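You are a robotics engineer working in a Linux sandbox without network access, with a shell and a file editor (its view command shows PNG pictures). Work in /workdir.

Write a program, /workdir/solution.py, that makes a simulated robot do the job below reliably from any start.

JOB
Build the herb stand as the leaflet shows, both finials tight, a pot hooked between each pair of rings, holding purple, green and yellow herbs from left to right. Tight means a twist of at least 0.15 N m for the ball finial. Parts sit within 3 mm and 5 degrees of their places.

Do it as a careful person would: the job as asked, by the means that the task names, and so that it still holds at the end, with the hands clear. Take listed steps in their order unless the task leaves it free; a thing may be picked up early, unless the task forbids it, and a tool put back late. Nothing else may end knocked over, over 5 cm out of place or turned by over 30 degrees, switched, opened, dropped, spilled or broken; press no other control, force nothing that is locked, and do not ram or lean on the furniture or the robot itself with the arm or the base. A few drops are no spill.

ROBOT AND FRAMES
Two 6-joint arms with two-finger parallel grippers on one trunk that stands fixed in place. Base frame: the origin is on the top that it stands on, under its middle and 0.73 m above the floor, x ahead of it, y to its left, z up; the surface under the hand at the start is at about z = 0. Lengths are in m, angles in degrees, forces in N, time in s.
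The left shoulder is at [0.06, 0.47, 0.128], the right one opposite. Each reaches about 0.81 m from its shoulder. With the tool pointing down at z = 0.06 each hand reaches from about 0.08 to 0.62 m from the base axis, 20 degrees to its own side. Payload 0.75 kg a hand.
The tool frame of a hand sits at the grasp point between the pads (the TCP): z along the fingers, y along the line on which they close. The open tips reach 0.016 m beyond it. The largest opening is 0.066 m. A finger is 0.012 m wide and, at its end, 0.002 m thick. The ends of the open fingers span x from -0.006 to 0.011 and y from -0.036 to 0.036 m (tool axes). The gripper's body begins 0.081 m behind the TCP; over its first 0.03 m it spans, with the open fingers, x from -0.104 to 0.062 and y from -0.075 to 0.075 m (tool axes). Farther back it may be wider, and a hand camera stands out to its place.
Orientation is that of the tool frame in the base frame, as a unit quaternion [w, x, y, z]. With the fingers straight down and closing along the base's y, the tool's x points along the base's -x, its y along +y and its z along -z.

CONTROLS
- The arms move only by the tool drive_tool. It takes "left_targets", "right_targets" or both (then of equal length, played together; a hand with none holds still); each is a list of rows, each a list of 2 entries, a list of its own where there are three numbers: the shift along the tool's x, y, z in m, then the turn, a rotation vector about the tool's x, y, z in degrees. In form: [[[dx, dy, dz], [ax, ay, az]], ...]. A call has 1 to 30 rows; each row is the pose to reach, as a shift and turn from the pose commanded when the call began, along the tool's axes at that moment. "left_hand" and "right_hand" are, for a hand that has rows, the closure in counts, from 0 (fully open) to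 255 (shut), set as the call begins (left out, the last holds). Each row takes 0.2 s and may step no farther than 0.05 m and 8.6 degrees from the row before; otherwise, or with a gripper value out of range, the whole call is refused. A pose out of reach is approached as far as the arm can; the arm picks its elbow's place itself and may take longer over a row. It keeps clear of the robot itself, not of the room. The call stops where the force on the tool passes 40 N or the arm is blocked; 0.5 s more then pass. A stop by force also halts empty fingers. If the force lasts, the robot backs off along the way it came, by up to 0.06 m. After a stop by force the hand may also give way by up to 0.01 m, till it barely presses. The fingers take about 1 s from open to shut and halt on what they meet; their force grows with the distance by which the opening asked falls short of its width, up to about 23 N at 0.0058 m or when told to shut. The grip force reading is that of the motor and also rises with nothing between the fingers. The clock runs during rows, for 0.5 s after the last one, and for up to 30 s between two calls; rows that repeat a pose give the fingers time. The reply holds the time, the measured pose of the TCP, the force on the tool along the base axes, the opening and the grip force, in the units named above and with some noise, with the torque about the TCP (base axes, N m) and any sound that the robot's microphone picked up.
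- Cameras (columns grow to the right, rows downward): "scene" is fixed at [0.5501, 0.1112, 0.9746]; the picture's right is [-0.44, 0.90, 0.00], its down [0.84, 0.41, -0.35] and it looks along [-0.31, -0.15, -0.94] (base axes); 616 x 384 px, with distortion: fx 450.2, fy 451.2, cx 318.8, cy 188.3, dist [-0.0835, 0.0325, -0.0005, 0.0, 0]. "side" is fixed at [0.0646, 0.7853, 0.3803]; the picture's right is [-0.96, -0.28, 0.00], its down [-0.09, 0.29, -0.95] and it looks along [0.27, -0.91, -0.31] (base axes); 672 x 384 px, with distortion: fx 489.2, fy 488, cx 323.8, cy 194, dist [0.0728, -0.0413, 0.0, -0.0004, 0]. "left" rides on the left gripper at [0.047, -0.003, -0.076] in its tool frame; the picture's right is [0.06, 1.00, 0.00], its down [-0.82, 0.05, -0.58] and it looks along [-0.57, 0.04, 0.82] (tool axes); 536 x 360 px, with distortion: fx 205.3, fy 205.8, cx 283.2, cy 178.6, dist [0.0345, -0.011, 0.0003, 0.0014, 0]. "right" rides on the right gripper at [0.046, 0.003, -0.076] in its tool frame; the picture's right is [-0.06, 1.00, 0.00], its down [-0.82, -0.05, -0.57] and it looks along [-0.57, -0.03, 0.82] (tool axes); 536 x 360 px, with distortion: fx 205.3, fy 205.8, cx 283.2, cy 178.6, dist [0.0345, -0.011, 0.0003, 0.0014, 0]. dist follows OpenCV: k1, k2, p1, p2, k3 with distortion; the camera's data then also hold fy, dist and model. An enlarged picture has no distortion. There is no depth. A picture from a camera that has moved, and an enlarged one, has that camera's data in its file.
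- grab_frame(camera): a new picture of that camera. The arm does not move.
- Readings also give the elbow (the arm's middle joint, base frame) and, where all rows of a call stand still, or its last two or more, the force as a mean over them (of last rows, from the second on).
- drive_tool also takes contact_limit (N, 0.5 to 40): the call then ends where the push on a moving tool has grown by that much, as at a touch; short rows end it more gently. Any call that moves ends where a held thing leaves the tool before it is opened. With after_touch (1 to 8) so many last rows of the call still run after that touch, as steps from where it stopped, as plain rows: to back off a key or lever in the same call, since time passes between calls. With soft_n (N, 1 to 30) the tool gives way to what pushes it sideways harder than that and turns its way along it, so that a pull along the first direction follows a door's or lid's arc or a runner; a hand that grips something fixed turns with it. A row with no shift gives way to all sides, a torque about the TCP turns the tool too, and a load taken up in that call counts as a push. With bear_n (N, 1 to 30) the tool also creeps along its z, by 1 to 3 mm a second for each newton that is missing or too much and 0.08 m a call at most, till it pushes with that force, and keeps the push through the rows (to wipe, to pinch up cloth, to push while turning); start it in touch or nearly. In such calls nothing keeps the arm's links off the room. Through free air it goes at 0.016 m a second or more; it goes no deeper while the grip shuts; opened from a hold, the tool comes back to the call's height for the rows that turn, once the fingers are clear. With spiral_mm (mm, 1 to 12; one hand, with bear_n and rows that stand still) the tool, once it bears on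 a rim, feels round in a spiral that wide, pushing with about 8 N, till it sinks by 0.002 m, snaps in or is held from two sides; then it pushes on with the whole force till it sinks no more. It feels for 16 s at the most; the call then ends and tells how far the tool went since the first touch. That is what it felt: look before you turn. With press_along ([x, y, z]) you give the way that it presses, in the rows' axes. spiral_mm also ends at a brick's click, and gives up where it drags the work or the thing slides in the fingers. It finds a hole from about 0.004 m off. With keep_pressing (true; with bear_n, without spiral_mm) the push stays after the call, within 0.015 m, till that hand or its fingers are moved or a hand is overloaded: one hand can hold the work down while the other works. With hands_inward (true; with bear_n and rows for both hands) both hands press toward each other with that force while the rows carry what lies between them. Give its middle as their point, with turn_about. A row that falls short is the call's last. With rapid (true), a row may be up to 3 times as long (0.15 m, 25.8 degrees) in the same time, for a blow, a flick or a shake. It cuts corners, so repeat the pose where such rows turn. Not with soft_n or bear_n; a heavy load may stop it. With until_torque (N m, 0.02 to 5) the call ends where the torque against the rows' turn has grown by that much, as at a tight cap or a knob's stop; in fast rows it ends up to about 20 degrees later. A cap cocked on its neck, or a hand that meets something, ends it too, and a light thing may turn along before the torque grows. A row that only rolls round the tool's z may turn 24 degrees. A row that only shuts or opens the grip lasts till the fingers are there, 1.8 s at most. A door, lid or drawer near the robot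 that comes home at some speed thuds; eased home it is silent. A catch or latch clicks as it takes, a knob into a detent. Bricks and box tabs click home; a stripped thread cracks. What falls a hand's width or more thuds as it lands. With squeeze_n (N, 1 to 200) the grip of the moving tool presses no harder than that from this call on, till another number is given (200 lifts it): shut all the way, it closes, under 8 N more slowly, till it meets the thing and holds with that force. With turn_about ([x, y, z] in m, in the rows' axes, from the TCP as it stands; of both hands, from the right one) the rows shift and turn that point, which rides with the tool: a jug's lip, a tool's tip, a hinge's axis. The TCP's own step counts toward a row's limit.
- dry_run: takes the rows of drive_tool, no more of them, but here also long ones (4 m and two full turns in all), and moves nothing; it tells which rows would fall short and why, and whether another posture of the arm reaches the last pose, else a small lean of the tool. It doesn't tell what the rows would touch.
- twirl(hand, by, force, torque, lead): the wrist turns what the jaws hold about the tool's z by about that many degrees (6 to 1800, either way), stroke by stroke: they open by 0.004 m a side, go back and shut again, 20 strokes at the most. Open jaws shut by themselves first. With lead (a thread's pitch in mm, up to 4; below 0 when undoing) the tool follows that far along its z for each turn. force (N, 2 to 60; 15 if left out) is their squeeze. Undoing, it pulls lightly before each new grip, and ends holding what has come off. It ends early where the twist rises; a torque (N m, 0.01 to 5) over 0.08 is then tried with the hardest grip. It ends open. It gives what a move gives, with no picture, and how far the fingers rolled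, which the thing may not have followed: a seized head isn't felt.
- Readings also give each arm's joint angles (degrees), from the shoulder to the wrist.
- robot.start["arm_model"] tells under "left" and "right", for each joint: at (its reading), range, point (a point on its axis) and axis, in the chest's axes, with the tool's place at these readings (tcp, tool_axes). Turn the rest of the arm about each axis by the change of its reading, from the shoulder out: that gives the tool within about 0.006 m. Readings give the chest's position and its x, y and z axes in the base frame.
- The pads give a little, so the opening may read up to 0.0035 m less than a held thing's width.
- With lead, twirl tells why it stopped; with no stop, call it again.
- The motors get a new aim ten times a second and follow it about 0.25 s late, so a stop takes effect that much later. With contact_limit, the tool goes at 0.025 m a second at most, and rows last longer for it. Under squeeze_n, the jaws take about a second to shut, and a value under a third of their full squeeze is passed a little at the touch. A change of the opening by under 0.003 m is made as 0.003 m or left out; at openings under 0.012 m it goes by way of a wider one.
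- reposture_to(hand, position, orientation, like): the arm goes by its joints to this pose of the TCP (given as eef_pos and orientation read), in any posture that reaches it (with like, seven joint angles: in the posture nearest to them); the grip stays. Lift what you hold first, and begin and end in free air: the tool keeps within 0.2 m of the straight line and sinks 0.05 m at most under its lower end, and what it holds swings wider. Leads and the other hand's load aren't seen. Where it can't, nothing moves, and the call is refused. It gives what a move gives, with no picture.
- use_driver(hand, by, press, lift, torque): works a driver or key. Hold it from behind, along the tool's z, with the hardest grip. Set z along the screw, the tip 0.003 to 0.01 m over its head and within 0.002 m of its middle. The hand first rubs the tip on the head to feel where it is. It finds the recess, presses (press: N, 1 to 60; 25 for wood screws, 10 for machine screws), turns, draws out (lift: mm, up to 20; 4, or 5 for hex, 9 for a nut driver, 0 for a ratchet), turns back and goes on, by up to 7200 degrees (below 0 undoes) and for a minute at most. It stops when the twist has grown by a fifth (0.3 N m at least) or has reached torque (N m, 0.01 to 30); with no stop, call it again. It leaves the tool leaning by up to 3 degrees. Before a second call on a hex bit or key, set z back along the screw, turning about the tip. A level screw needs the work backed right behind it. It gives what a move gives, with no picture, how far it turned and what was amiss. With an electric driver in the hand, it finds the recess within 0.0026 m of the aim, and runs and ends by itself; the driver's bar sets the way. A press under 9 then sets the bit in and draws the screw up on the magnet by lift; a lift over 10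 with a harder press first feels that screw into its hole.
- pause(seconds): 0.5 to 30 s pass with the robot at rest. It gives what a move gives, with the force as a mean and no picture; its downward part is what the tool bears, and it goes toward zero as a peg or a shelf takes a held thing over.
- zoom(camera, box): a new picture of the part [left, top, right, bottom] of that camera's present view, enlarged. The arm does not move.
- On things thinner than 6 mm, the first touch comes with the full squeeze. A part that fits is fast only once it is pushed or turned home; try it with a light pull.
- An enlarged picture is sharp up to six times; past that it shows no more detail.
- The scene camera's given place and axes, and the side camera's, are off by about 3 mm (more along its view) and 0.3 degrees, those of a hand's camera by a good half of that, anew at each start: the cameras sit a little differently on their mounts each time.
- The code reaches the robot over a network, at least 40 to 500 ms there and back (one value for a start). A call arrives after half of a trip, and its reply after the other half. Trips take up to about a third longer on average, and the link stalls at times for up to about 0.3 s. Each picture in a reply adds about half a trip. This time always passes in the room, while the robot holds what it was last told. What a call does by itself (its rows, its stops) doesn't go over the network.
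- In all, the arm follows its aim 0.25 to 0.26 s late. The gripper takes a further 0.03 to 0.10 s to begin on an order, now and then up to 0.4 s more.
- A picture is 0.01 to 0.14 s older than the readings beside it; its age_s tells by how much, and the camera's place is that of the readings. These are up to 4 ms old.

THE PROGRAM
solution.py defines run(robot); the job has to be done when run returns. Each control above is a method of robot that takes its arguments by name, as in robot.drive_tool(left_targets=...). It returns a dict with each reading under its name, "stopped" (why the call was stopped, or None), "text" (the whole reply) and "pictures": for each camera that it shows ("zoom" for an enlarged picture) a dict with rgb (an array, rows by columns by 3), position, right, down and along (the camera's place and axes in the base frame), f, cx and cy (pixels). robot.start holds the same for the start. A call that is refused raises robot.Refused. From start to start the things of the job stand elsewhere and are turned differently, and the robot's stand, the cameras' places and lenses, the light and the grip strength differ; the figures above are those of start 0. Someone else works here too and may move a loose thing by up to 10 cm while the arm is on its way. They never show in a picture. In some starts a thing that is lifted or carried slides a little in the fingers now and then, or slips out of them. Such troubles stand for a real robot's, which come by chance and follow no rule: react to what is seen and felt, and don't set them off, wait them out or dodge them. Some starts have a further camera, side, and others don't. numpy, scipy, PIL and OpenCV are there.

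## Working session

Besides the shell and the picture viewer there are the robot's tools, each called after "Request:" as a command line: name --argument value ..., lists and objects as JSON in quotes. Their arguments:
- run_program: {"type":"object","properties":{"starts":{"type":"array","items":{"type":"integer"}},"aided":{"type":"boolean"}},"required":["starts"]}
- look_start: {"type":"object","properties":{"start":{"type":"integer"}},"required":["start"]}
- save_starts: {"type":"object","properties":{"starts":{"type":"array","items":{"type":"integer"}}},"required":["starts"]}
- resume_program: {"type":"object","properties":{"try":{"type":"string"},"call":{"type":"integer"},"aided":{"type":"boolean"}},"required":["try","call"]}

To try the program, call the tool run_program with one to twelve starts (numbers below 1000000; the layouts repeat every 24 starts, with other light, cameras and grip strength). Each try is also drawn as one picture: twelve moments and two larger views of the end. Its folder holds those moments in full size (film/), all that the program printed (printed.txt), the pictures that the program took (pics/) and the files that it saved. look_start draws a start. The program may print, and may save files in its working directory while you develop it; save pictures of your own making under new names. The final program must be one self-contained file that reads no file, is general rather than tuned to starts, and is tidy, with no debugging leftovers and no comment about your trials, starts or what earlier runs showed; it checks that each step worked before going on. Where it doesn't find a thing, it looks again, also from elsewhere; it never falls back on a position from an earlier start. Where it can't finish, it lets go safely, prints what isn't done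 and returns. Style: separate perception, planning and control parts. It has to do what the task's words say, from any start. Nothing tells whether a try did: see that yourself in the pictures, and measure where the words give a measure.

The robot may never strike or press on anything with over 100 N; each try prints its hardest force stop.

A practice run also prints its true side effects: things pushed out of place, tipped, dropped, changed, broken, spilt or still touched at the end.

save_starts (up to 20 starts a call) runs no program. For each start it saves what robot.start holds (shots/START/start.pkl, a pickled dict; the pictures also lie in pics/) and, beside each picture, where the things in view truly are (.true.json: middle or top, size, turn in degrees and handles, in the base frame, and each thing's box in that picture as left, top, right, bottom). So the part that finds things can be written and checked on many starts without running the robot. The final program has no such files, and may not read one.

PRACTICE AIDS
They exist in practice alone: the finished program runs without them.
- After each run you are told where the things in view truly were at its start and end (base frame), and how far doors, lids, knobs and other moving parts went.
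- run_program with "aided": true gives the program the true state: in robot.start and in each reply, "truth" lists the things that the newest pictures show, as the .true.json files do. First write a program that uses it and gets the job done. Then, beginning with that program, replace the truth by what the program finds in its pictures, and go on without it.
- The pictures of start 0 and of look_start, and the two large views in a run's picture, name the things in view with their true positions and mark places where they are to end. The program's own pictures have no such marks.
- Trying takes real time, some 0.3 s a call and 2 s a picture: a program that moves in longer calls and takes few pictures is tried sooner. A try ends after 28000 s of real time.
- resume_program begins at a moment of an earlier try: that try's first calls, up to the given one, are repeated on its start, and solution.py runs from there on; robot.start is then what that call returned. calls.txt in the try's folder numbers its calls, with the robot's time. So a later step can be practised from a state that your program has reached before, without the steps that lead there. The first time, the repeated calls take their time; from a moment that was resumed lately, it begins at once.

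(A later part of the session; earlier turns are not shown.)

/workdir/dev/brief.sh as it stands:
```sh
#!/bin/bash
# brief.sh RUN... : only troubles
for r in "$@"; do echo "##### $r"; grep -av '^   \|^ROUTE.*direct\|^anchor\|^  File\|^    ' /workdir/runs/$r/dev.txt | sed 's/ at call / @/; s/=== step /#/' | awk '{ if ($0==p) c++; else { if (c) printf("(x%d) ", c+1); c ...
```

Request:
run_program --starts '[17,18,126,156,157,158,159,160,163,164,165,167]' --aided true

```text
start 17: the program ran to its end; ended at 1311 s after 940 calls; force stops 0; side effects: none; picture: runs/036_start17/film.png
truly, at the start (base frame, m): name plate middle [0.425, 0.017, 0.026], turned -90.0 degrees; square post middle [0.39, -0.208, 0.086], turned -90.0 degrees; square rail middle [0.214, 0.017, 0.026], turned -90.0 degrees; hanging pot middle [0.376, 0.337, 0.049], turned -90.0 degrees; round rail middle [0.156, 0.017, 0.024], turned -90.0 degrees; purple lavender bunch middle [0.159, -0.189, 0.06], turned -170.0 degrees; yellow camomile bunch middle [0.443, -0.303, 0.06], turned -148.0 degrees; hanging pot middle [0.25, 0.352, 0.049], turned -56.0 degrees; green basil bunch middle [0.169, -0.295, 0.06], turned 29.0 degrees; square post middle [0.39, 0.242, 0.086], turned -90.0 degrees; hanging pot middle [0.216, 0.242, 0.049], turned -90.0 degrees; ball finial middle [0.31, 0.242, 0.027], turned -90.0 degrees; ball finial middle [0.31, -0.208, 0.027], turned -90.0 degrees; herb stand foot middle [0.31, 0.017, 0.032], turned -90.0 degrees; white work board middle [0.29, 0.017, 0.017], turned -90.0 degrees; leaflet middle [0.574, 0.033, 0.133], turned -86.0 degrees
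truly, at the end (base frame, m): name plate middle [0.27, 0.018, 0.046], turned -90.0 degrees; square post middle [0.334, -0.128, 0.106], turned -3.0 degrees; square rail middle [0.335, 0.017, 0.105], turned -90.0 degrees; hanging pot middle [0.308, 0.018, 0.133], turned -90.0 degrees; round rail middle [0.334, 0.017, 0.166], turned -90.0 degrees; purple lavender bunch middle [0.296, 0.105, 0.147], turned -107.0 degrees; yellow camomile bunch middle [0.296, -0.07, 0.147], turned -179.0 degrees; hanging pot middle [0.308, -0.071, 0.133], turned -90.0 degrees; green basil bunch middle [0.295, 0.019, 0.147], turned -91.0 degrees; square post middle [0.335, 0.162, 0.106], turned 177.0 degrees; hanging pot middle [0.308, 0.105, 0.133], turned -90.0 degrees; ball finial middle [0.334, 0.162, 0.192], turned -128.0 degrees; ball finial middle [0.334, -0.128, 0.192], turned -95.0 degrees

start 18: the program ran to its end; ended at 1600 s after 1057 calls; force stops 0; side effects: none; picture: runs/036_start18/film.png
truly, at the start (base frame, m): name plate middle [0.425, 0.017, 0.026], turned -90.0 degrees; square post middle [0.39, -0.208, 0.086], turned -90.0 degrees; square rail middle [0.214, 0.017, 0.026], turned -90.0 degrees; hanging pot middle [0.376, 0.337, 0.049], turned -90.0 degrees; round rail middle [0.156, 0.017, 0.024], turned -90.0 degrees; purple lavender bunch middle [0.146, -0.252, 0.06], turned 174.0 degrees; yellow camomile bunch middle [0.373, -0.442, 0.022], turned -174.0 degrees; hanging pot middle [0.26, 0.331, 0.049], turned -2.0 degrees; green basil bunch middle [0.276, -0.424, 0.022], turned -168.0 degrees; square post middle [0.39, 0.242, 0.086], turned -90.0 degrees; hanging pot middle [0.216, 0.242, 0.049], turned -90.0 degrees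; ball finial middle [0.31, 0.242, 0.027], turned -90.0 degrees; ball finial middle [0.31, -0.208, 0.027], turned -90.0 degrees; herb stand foot middle [0.31, 0.017, 0.032], turned -90.0 degrees; white work board middle [0.29, 0.017, 0.017], turned -90.0 degrees; leaflet middle [0.561, -0.012, 0.133], turned -90.0 degrees
truly, at the end (base frame, m): name plate middle [0.27, 0.018, 0.046], turned -90.0 degrees; square post middle [0.334, -0.128, 0.106], turned -3.0 degrees; square rail middle [0.335, 0.018, 0.105], turned -90.0 degrees; hanging pot middle [0.307, -0.07, 0.133], turned -90.0 degrees; round rail middle [0.334, 0.017, 0.166], turned -90.0 degrees; purple lavender bunch middle [0.298, 0.107, 0.147], turned 83.0 degrees; yellow camomile bunch middle [0.298, -0.07, 0.147], turned -29.0 degrees; hanging pot middle [0.308, 0.018, 0.133], turned -90.0 degrees; green basil bunch middle [0.298, 0.019, 0.147], turned -170.0 degrees; square post middle [0.335, 0.162, 0.106], turned 177.0 degrees; hanging pot middle [0.308, 0.107, 0.133], turned -90.0 degrees; ball finial middle [0.334, 0.162, 0.192], turned -143.0 degrees; ball finial middle [0.334, -0.128, 0.192], turned -98.0 degrees

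start 126: the program ran to its end; ended at 1800 s after 1246 calls; force stops 0; side effects: none; picture: runs/036_start126/film.png
truly, at the start (base frame, m): name plate middle [0.375, -0.033, 0.026], turned -90.0 degrees; square post middle [0.34, -0.258, 0.086], turned -90.0 degrees; square rail middle [0.164, -0.033, 0.026], turned -90.0 degrees; hanging pot middle [0.326, 0.287, 0.049], turned -90.0 degrees; round rail middle [0.106, -0.033, 0.024], turned -90.0 degrees; purple lavender bunch middle [0.494, -0.341, 0.022], turned 82.0 degrees; yellow camomile bunch middle [0.221, -0.487, 0.022], turned -179.0 degrees; hanging pot middle [0.211, 0.287, 0.049], turned -90.0 degrees; green basil bunch middle [0.203, -0.268, 0.06], turned 120.0 degrees; square post middle [0.34, 0.192, 0.086], turned -90.0 degrees; hanging pot middle [0.166, 0.192, 0.049], turned -90.0 degrees; ball finial middle [0.26, 0.192, 0.027], turned -90.0 degrees; ball finial middle [0.26, -0.258, 0.027], turned -90.0 degrees; leaflet middle [0.524, 0.02, 0.133], turned -93.0 degrees; herb stand foot middle [0.26, -0.033, 0.032], turned -90.0 degrees; white work board middle [0.24, -0.033, 0.017], turned -90.0 degrees
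truly, at the end (base frame, m): name plate middle [0.22, -0.033, 0.046], turned -90.0 degrees; square post middle [0.283, -0.178, 0.106], turned -3.0 degrees; square rail middle [0.284, -0.033, 0.105], turned -90.0 degrees; hanging pot middle [0.257, -0.119, 0.133], turned -90.0 degrees; round rail middle [0.284, -0.033, 0.166], turned -90.0 degrees; purple lavender bunch middle [0.248, 0.052, 0.148], turned 59.0 degrees; yellow camomile bunch middle [0.246, -0.119, 0.147], turned 146.0 degrees; hanging pot middle [0.257, -0.032, 0.133], turned -90.0 degrees; green basil bunch middle [0.246, -0.033, 0.147], turned 28.0 degrees; square post middle [0.285, 0.112, 0.106], turned -93.0 degrees; hanging pot middle [0.258, 0.054, 0.133], turned -90.0 degrees; ball finial middle [0.284, 0.112, 0.192], turned -162.0 degrees; ball finial middle [0.282, -0.178, 0.192], turned 79.0 degrees

start 156: the program ran to its end; ended at 1577 s after 1029 calls; force stops 0; side effects: none; picture: runs/036_start156/film.png
truly, at the start (base frame, m): name plate middle [0.375, -0.033, 0.026], turned -90.0 degrees; square post middle [0.34, -0.258, 0.086], turned -90.0 degrees; square rail middle [0.164, -0.033, 0.026], turned -90.0 degrees; hanging pot middle [0.326, 0.287, 0.049], turned -90.0 degrees; round rail middle [0.106, -0.033, 0.024], turned -90.0 degrees; purple lavender bunch middle [-0.023, -0.313, 0.022], turned -79.0 degrees; yellow camomile bunch middle [0.354, -0.322, 0.06], turned -114.0 degrees; hanging pot middle [0.211, 0.287, 0.049], turned -90.0 degrees; green basil bunch middle [0.184, -0.376, 0.06], turned -115.0 degrees; square post middle [0.34, 0.192, 0.086], turned -90.0 degrees; hanging pot middle [0.166, 0.192, 0.049], turned -90.0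 degrees; ball finial middle [0.26, 0.192, 0.027], turned -90.0 degrees; ball finial middle [0.26, -0.258, 0.027], turned -90.0 degrees; leaflet middle [0.53, -0.009, 0.133], turned -93.0 degrees; herb stand foot middle [0.26, -0.033, 0.032], turned -90.0 degrees; white work board middle [0.24, -0.033, 0.017], turned -90.0 degrees
truly, at the end (base frame, m): name plate middle [0.22, -0.033, 0.046], turned -90.0 degrees; square post middle [0.285, -0.178, 0.106], turned -3.0 degrees; square rail middle [0.285, -0.033, 0.105], turned -90.0 degrees; hanging pot middle [0.258, -0.121, 0.133], turned -90.0 degrees; round rail middle [0.284, -0.033, 0.166], turned -90.0 degrees; purple lavender bunch middle [0.247, 0.055, 0.147], turned -42.0 degrees; yellow camomile bunch middle [0.249, -0.121, 0.147], turned -144.0 degrees; hanging pot middle [0.258, -0.033, 0.133], turned -90.0 degrees; green basil bunch middle [0.246, -0.033, 0.147], turned -160.0 degrees; square post middle [0.285, 0.112, 0.106], turned -92.0 degrees; hanging pot middle [0.258, 0.056, 0.133], turned -90.0 degrees; ball finial middle [0.285, 0.112, 0.192], turned -142.0 degrees; ball finial middle [0.285, -0.178, 0.192], turned -131.0 degrees

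start 157: the program ran to its end; ended at 1486 s after 968 calls; force stops 0; side effects: none; picture: runs/036_start157/film.png
truly, at the start (base frame, m): name plate middle [0.425, 0.017, 0.026], turned -90.0 degrees; square post middle [0.39, -0.208, 0.086], turned -90.0 degrees; square rail middle [0.214, 0.017, 0.026], turned -90.0 degrees; hanging pot middle [0.376, 0.337, 0.049], turned -90.0 degrees; round rail middle [0.156, 0.017, 0.024], turned -90.0 degrees; purple lavender bunch middle [0.143, -0.199, 0.06], turned -100.0 degrees; yellow camomile bunch middle [0.458, -0.409, 0.022], turned -171.0 degrees; hanging pot middle [0.261, 0.337, 0.049], turned -90.0 degrees; green basil bunch middle [0.266, -0.275, 0.06], turned -5.0 degrees; square post middle [0.39, 0.242, 0.086], turned -90.0 degrees; hanging pot middle [0.216, 0.242, 0.049], turned -90.0 degrees; ball finial middle [0.31, 0.242, 0.027], turned -90.0 degrees; ball finial middle [0.31, -0.208, 0.027], turned -90.0 degrees; herb stand foot middle [0.31, 0.017, 0.032], turned -90.0 degrees; white work board middle [0.29, 0.017, 0.017], turned -90.0 degrees; leaflet middle [0.582, 0.023, 0.133], turned -91.0 degrees
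truly, at the end (base frame, m): name plate middle [0.27, 0.017, 0.046], turned -90.0 degrees; square post middle [0.334, -0.129, 0.106], turned -2.0 degrees; square rail middle [0.335, 0.017, 0.105], turned -90.0 degrees; hanging pot middle [0.308, -0.07, 0.133], turned -90.0 degrees; round rail middle [0.334, 0.017, 0.166], turned 90.0 degrees; purple lavender bunch middle [0.298, 0.104, 0.147], turned -11.0 degrees; yellow camomile bunch middle [0.298, -0.07, 0.147], turned -46.0 degrees; hanging pot middle [0.308, 0.019, 0.133], turned -90.0 degrees; green basil bunch middle [0.297, 0.018, 0.147], turned -51.0 degrees; square post middle [0.335, 0.162, 0.106], turned 177.0 degrees; hanging pot middle [0.308, 0.104, 0.133], turned -90.0 degrees; ball finial middle [0.335, 0.162, 0.192], turned -129.0 degrees; ball finial middle [0.334, -0.129, 0.192], turned 37.0 degrees

start 158: the program ran to its end; ended at 513 s after 402 calls; force stops 0; side effects: hr low is still touched; picture: runs/036_start158/film.png
truly, at the start (base frame, m): name plate middle [0.475, -0.033, 0.026], turned -90.0 degrees; square post middle [0.44, -0.258, 0.086], turned -90.0 degrees; square rail middle [0.264, -0.033, 0.026], turned -90.0 degrees; hanging pot middle [0.426, 0.287, 0.049], turned -90.0 degrees; round rail middle [0.206, -0.033, 0.024], turned -90.0 degrees; purple lavender bunch middle [0.331, -0.464, 0.022], turned 10.0 degrees; yellow camomile bunch middle [0.352, -0.324, 0.06], turned 177.0 degrees; hanging pot middle [0.311, 0.287, 0.049], turned -90.0 degrees; green basil bunch middle [0.249, -0.308, 0.06], turned -149.0 degrees; square post middle [0.44, 0.192, 0.086], turned -90.0 degrees; hanging pot middle [0.266, 0.192, 0.049], turned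 -90.0 degrees; ball finial middle [0.36, 0.192, 0.027], turned -90.0 degrees; ball finial middle [0.349, -0.26, 0.021], turned -92.0 degrees; herb stand foot middle [0.36, -0.033, 0.032], turned -90.0 degrees; white work board middle [0.34, -0.033, 0.017], turned -90.0 degrees; leaflet middle [0.622, 0.035, 0.133], turned -91.0 degrees
truly, at the end (base frame, m): name plate middle [0.32, -0.033, 0.046], turned -90.0 degrees; square post middle [0.385, -0.178, 0.106], turned -90.0 degrees; square rail middle [0.385, -0.033, 0.17], turned -90.0 degrees; hanging pot middle [0.426, 0.287, 0.049], turned -90.0 degrees; round rail middle [0.206, -0.033, 0.024], turned -90.0 degrees; purple lavender bunch middle [0.331, -0.464, 0.022], turned 10.0 degrees; yellow camomile bunch middle [0.352, -0.324, 0.06], turned 177.0 degrees; hanging pot middle [0.311, 0.287, 0.049], turned -90.0 degrees; green basil bunch middle [0.249, -0.308, 0.06], turned -149.0 degrees; square post middle [0.385, 0.112, 0.106], turned 180.0 degrees; hanging pot middle [0.266, 0.192, 0.049], turned -90.0 degrees; ball finial middle [0.36, 0.192, 0.027], turned -90.0 degrees; ball finial middle [0.349, -0.26, 0.021], turned -92.0 degrees; herb stand foot middle [0.36, -0.033, 0.032], turned -90.0 degrees; white work board middle [0.34, -0.033, 0.017], turned -90.0 degrees; leaflet middle [0.622, 0.035, 0.133], turned -91.0 degrees

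start 159: the program ran to its end; ended at 1529 s after 1131 calls; force stops 0; side effects: none; picture: runs/036_start159/film.png
truly, at the start (base frame, m): name plate middle [0.425, 0.017, 0.026], turned -90.0 degrees; square post middle [0.39, -0.208, 0.086], turned -90.0 degrees; square rail middle [0.214, 0.017, 0.026], turned -90.0 degrees; hanging pot middle [0.376, 0.337, 0.049], turned -90.0 degrees; round rail middle [0.156, 0.017, 0.024], turned -90.0 degrees; purple lavender bunch middle [0.161, -0.296, 0.06], turned -148.0 degrees; yellow camomile bunch middle [0.443, -0.293, 0.06], turned -127.0 degrees; hanging pot middle [0.259, 0.344, 0.049], turned -126.0 degrees; green basil bunch middle [0.32, -0.284, 0.06], turned 162.0 degrees; square post middle [0.39, 0.242, 0.086], turned -90.0 degrees; hanging pot middle [0.216, 0.242, 0.049], turned -90.0 degrees; ball finial middle [0.318, 0.254, 0.021], turned 59.0 degrees; ball finial middle [0.31, -0.208, 0.027], turned -90.0 degrees; herb stand foot middle [0.31, 0.017, 0.032], turned -90.0 degrees; white work board middle [0.29, 0.017, 0.017], turned -90.0 degrees; leaflet middle [0.569, 0.006, 0.133], turned -93.0 degrees
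truly, at the end (base frame, m): name plate middle [0.27, 0.016, 0.046], turned -90.0 degrees; square post middle [0.334, -0.129, 0.106], turned -3.0 degrees; square rail middle [0.334, 0.017, 0.105], turned -90.0 degrees; hanging pot middle [0.307, 0.018, 0.133], turned -90.0 degrees; round rail middle [0.333, 0.017, 0.166], turned -90.0 degrees; purple lavender bunch middle [0.297, 0.105, 0.147], turned 95.0 degrees; yellow camomile bunch middle [0.296, -0.068, 0.147], turned -158.0 degrees; hanging pot middle [0.307, -0.07, 0.133], turned -90.0 degrees; green basil bunch middle [0.295, 0.017, 0.147], turned 145.0 degrees; square post middle [0.334, 0.162, 0.106], turned 178.0 degrees; hanging pot middle [0.307, 0.105, 0.133], turned -90.0 degrees; ball finial middle [0.333, 0.162, 0.192], turned 140.0 degrees; ball finial middle [0.333, -0.129, 0.192], turned 38.0 degrees

start 160: the program ran to its end; ended at 1404 s after 945 calls; force stops 0; side effects: none; picture: runs/036_start160/film.png
truly, at the start (base frame, m): name plate middle [0.425, 0.017, 0.026], turned -90.0 degrees; square post middle [0.39, -0.208, 0.086], turned -90.0 degrees; square rail middle [0.214, 0.017, 0.026], turned -90.0 degrees; hanging pot middle [0.372, 0.317, 0.049], turned 105.0 degrees; round rail middle [0.156, 0.017, 0.024], turned -90.0 degrees; purple lavender bunch middle [0.288, -0.312, 0.06], turned 46.0 degrees; yellow camomile bunch middle [0.443, -0.297, 0.06], turned -129.0 degrees; hanging pot middle [0.261, 0.337, 0.049], turned -90.0 degrees; green basil bunch middle [0.233, -0.224, 0.06], turned 141.0 degrees; square post middle [0.39, 0.242, 0.086], turned -90.0 degrees; hanging pot middle [0.194, 0.245, 0.049], turned -25.0 degrees; ball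 finial middle [0.31, 0.242, 0.027], turned -90.0 degrees; ball finial middle [0.31, -0.208, 0.027], turned -90.0 degrees; herb stand foot middle [0.31, 0.017, 0.032], turned -90.0 degrees; white work board middle [0.29, 0.017, 0.017], turned -90.0 degrees; leaflet middle [0.573, 0.078, 0.133], turned -93.0 degrees
truly, at the end (base frame, m): name plate middle [0.27, 0.018, 0.046], turned -90.0 degrees; square post middle [0.334, -0.128, 0.106], turned -3.0 degrees; square rail middle [0.335, 0.018, 0.105], turned -90.0 degrees; hanging pot middle [0.308, 0.019, 0.133], turned -90.0 degrees; round rail middle [0.335, 0.018, 0.166], turned -90.0 degrees; purple lavender bunch middle [0.298, 0.106, 0.148], turned 2.0 degrees; yellow camomile bunch middle [0.296, -0.068, 0.148], turned -160.0 degrees; hanging pot middle [0.307, -0.07, 0.133], turned -90.0 degrees; green basil bunch middle [0.297, 0.018, 0.148], turned 95.0 degrees; square post middle [0.335, 0.163, 0.106], turned 177.0 degrees; hanging pot middle [0.308, 0.106, 0.134], turned -90.0 degrees; ball finial middle [0.334, 0.163, 0.192], turned -127.0 degrees; ball finial middle [0.333, -0.128, 0.192], turned 94.0 degrees

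start 163: the program ran to its end; ended at 1492 s after 947 calls; force stops 0; side effects: none; picture: runs/036_start163/film.png
truly, at the start (base frame, m): name plate middle [0.375, -0.033, 0.026], turned -90.0 degrees; square post middle [0.34, -0.258, 0.086], turned -90.0 degrees; square rail middle [0.164, -0.033, 0.026], turned -90.0 degrees; hanging pot middle [0.342, 0.298, 0.049], turned -5.0 degrees; round rail middle [0.106, -0.033, 0.024], turned -90.0 degrees; purple lavender bunch middle [0.089, -0.306, 0.06], turned -107.0 degrees; yellow camomile bunch middle [0.342, -0.336, 0.06], turned -157.0 degrees; hanging pot middle [0.213, 0.281, 0.049], turned 86.0 degrees; green basil bunch middle [0.215, -0.379, 0.06], turned 114.0 degrees; square post middle [0.34, 0.192, 0.086], turned -90.0 degrees; hanging pot middle [0.166, 0.192, 0.049], turned -90.0 degrees; ball finial middle [0.26, 0.192, 0.027], turned -90.0 degrees; ball finial middle [0.26, -0.258, 0.027], turned -90.0 degrees; herb stand foot middle [0.26, -0.033, 0.032], turned -90.0 degrees; leaflet middle [0.515, -0.031, 0.133], turned -88.0 degrees; white work board middle [0.24, -0.033, 0.017], turned -90.0 degrees
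truly, at the end (base frame, m): name plate middle [0.22, -0.032, 0.046], turned -90.0 degrees; square post middle [0.285, -0.178, 0.106], turned -3.0 degrees; square rail middle [0.285, -0.033, 0.105], turned -90.0 degrees; hanging pot middle [0.258, -0.119, 0.133], turned -90.0 degrees; round rail middle [0.285, -0.033, 0.166], turned -90.0 degrees; purple lavender bunch middle [0.247, 0.053, 0.148], turned 14.0 degrees; yellow camomile bunch middle [0.248, -0.12, 0.148], turned 173.0 degrees; hanging pot middle [0.258, -0.033, 0.133], turned -90.0 degrees; green basil bunch middle [0.245, -0.033, 0.148], turned 83.0 degrees; square post middle [0.285, 0.112, 0.106], turned -93.0 degrees; hanging pot middle [0.258, 0.054, 0.133], turned -90.0 degrees; ball finial middle [0.285, 0.112, 0.192], turned -58.0 degrees; ball finial middle [0.284, -0.178, 0.192], turned -85.0 degrees

start 164: the program ran to its end; ended at 1522 s after 1000 calls; force stops 0; side effects: none; picture: runs/036_start164/film.png
truly, at the start (base frame, m): name plate middle [0.375, -0.033, 0.026], turned -90.0 degrees; square post middle [0.34, -0.258, 0.086], turned -90.0 degrees; square rail middle [0.164, -0.033, 0.026], turned -90.0 degrees; hanging pot middle [0.326, 0.287, 0.049], turned -90.0 degrees; round rail middle [0.106, -0.033, 0.024], turned -90.0 degrees; purple lavender bunch middle [0.205, -0.329, 0.03], turned 130.0 degrees; yellow camomile bunch middle [0.098, -0.325, 0.06], turned 138.0 degrees; hanging pot middle [0.211, 0.287, 0.049], turned -90.0 degrees; green basil bunch middle [0.194, -0.265, 0.06], turned 167.0 degrees; square post middle [0.34, 0.192, 0.086], turned -90.0 degrees; hanging pot middle [0.166, 0.192, 0.049], turned -90.0 degrees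; ball finial middle [0.272, 0.205, 0.021], turned -6.0 degrees; ball finial middle [0.26, -0.258, 0.027], turned -90.0 degrees; herb stand foot middle [0.26, -0.033, 0.032], turned -90.0 degrees; white work board middle [0.24, -0.033, 0.017], turned -90.0 degrees; leaflet middle [0.522, -0.007, 0.133], turned -88.0 degrees
truly, at the end (base frame, m): name plate middle [0.22, -0.032, 0.046], turned -90.0 degrees; square post middle [0.285, -0.178, 0.106], turned -3.0 degrees; square rail middle [0.285, -0.032, 0.105], turned -90.0 degrees; hanging pot middle [0.258, -0.119, 0.133], turned -90.0 degrees; round rail middle [0.285, -0.032, 0.166], turned 90.0 degrees; purple lavender bunch middle [0.248, 0.058, 0.148], turned -180.0 degrees; yellow camomile bunch middle [0.248, -0.119, 0.148], turned -132.0 degrees; hanging pot middle [0.258, -0.031, 0.133], turned -90.0 degrees; green basil bunch middle [0.247, -0.03, 0.148], turned 97.0 degrees; square post middle [0.285, 0.112, 0.106], turned -93.0 degrees; hanging pot middle [0.258, 0.056, 0.134], turned -90.0 degrees; ball finial middle [0.285, 0.112, 0.192], turned 81.0 degrees; ball finial middle [0.284, -0.178, 0.192], turned 81.0 degrees

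start 165: the program ran to its end; ended at 1382 s after 999 calls; force stops 0; side effects: none; picture: runs/036_start165/film.png
truly, at the start (base frame, m): name plate middle [0.425, 0.017, 0.026], turned -90.0 degrees; square post middle [0.39, -0.208, 0.086], turned -90.0 degrees; square rail middle [0.214, 0.017, 0.026], turned -90.0 degrees; hanging pot middle [0.362, 0.322, 0.049], turned -64.0 degrees; round rail middle [0.156, 0.017, 0.024], turned -90.0 degrees; purple lavender bunch middle [0.198, -0.297, 0.06], turned -114.0 degrees; yellow camomile bunch middle [0.537, -0.327, 0.022], turned -84.0 degrees; hanging pot middle [0.261, 0.337, 0.049], turned -90.0 degrees; green basil bunch middle [0.325, -0.324, 0.06], turned -48.0 degrees; square post middle [0.39, 0.242, 0.086], turned -90.0 degrees; hanging pot middle [0.216, 0.242, 0.049], turned -90.0 degrees; ball finial middle [0.31, 0.242, 0.027], turned -90.0 degrees; ball finial middle [0.315, -0.222, 0.021], turned -4.0 degrees; herb stand foot middle [0.31, 0.017, 0.032], turned -90.0 degrees; white work board middle [0.29, 0.017, 0.017], turned -90.0 degrees; leaflet middle [0.585, -0.056, 0.133], turned -90.0 degrees
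truly, at the end (base frame, m): name plate middle [0.27, 0.018, 0.046], turned -90.0 degrees; square post middle [0.334, -0.128, 0.106], turned -2.0 degrees; square rail middle [0.335, 0.017, 0.105], turned -90.0 degrees; hanging pot middle [0.307, 0.019, 0.133], turned -90.0 degrees; round rail middle [0.333, 0.017, 0.166], turned -90.0 degrees; purple lavender bunch middle [0.297, 0.107, 0.147], turned 170.0 degrees; yellow camomile bunch middle [0.296, -0.069, 0.147], turned -10.0 degrees; hanging pot middle [0.307, -0.071, 0.133], turned -90.0 degrees; green basil bunch middle [0.296, 0.019, 0.147], turned -49.0 degrees; square post middle [0.335, 0.162, 0.106], turned 177.0 degrees; hanging pot middle [0.307, 0.106, 0.133], turned -90.0 degrees; ball finial middle [0.334, 0.162, 0.192], turned -129.0 degrees; ball finial middle [0.333, -0.128, 0.192], turned 75.0 degrees

start 167: the program ran to its end; ended at 1351 s after 994 calls; force stops 0; side effects: none; picture: runs/036_start167/film.png
truly, at the start (base frame, m): name plate middle [0.425, -0.033, 0.026], turned -90.0 degrees; square post middle [0.39, -0.258, 0.086], turned -90.0 degrees; square rail middle [0.214, -0.033, 0.026], turned -90.0 degrees; hanging pot middle [0.376, 0.287, 0.049], turned -90.0 degrees; round rail middle [0.156, -0.033, 0.024], turned -90.0 degrees; purple lavender bunch middle [0.198, -0.325, 0.06], turned -166.0 degrees; yellow camomile bunch middle [0.374, -0.384, 0.06], turned 73.0 degrees; hanging pot middle [0.261, 0.287, 0.049], turned -90.0 degrees; green basil bunch middle [0.277, -0.372, 0.06], turned -28.0 degrees; square post middle [0.39, 0.192, 0.086], turned -90.0 degrees; hanging pot middle [0.216, 0.192, 0.049], turned -90.0 degrees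; ball finial middle [0.31, 0.192, 0.027], turned -90.0 degrees; ball finial middle [0.31, -0.258, 0.027], turned -90.0 degrees; herb stand foot middle [0.31, -0.033, 0.032], turned -90.0 degrees; white work board middle [0.29, -0.033, 0.017], turned -90.0 degrees; leaflet middle [0.565, -0.036, 0.133], turned -90.0 degrees
truly, at the end (base frame, m): name plate middle [0.27, -0.032, 0.046], turned -90.0 degrees; square post middle [0.335, -0.177, 0.106], turned -3.0 degrees; square rail middle [0.335, -0.032, 0.105], turned -90.0 degrees; hanging pot middle [0.308, -0.12, 0.133], turned -90.0 degrees; round rail middle [0.335, -0.033, 0.166], turned -90.0 degrees; purple lavender bunch middle [0.298, 0.055, 0.148], turned -106.0 degrees; yellow camomile bunch middle [0.296, -0.119, 0.148], turned 58.0 degrees; hanging pot middle [0.308, -0.032, 0.133], turned -90.0 degrees; green basil bunch middle [0.296, -0.032, 0.148], turned -60.0 degrees; square post middle [0.335, 0.112, 0.106], turned 178.0 degrees; hanging pot middle [0.308, 0.054, 0.134], turned -90.0 degrees; ball finial middle [0.334, 0.112, 0.192], turned -140.0 degrees; ball finial middle [0.334, -0.177, 0.192], turned -97.0 degrees
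```

```bash
cd /workdir; ls runs | tail -30; W=150 dev/brief.sh 036_start158 | grep -av "^#[0-9]\|^ROUTE" | tail -80
```

```text
033_start14
033_start15
033_start16
033_start17
033_start18
033_start19
033_start20
033_start21
033_start22
033_start23
034_start120
034_start121
034_start122
034_start126
035_start120
035_start127
035_start130
035_start132
036_start126
036_start156
036_start157
036_start158
036_start159
036_start160
036_start163
036_start164
036_start165
036_start167
036_start17
036_start18
##### 036_start158
square rail: the right arm can't reach that far
square rail: the right arm has no clear way
(x17) 
STOPPED the square rail could not be fitted
there is no place to set the square rail down
(x3) 
UNDONE ('square rail', 'round rail', 'left finial', 'right finial', 'left pot', 'middle pot', 'right pot', 'purple herb', 'green herb', 'yellow herb')
calls 402 t 513.1 real 1048 {'drive_tool': 439, 'grab_frame': 96, 'zoom': 197}
```

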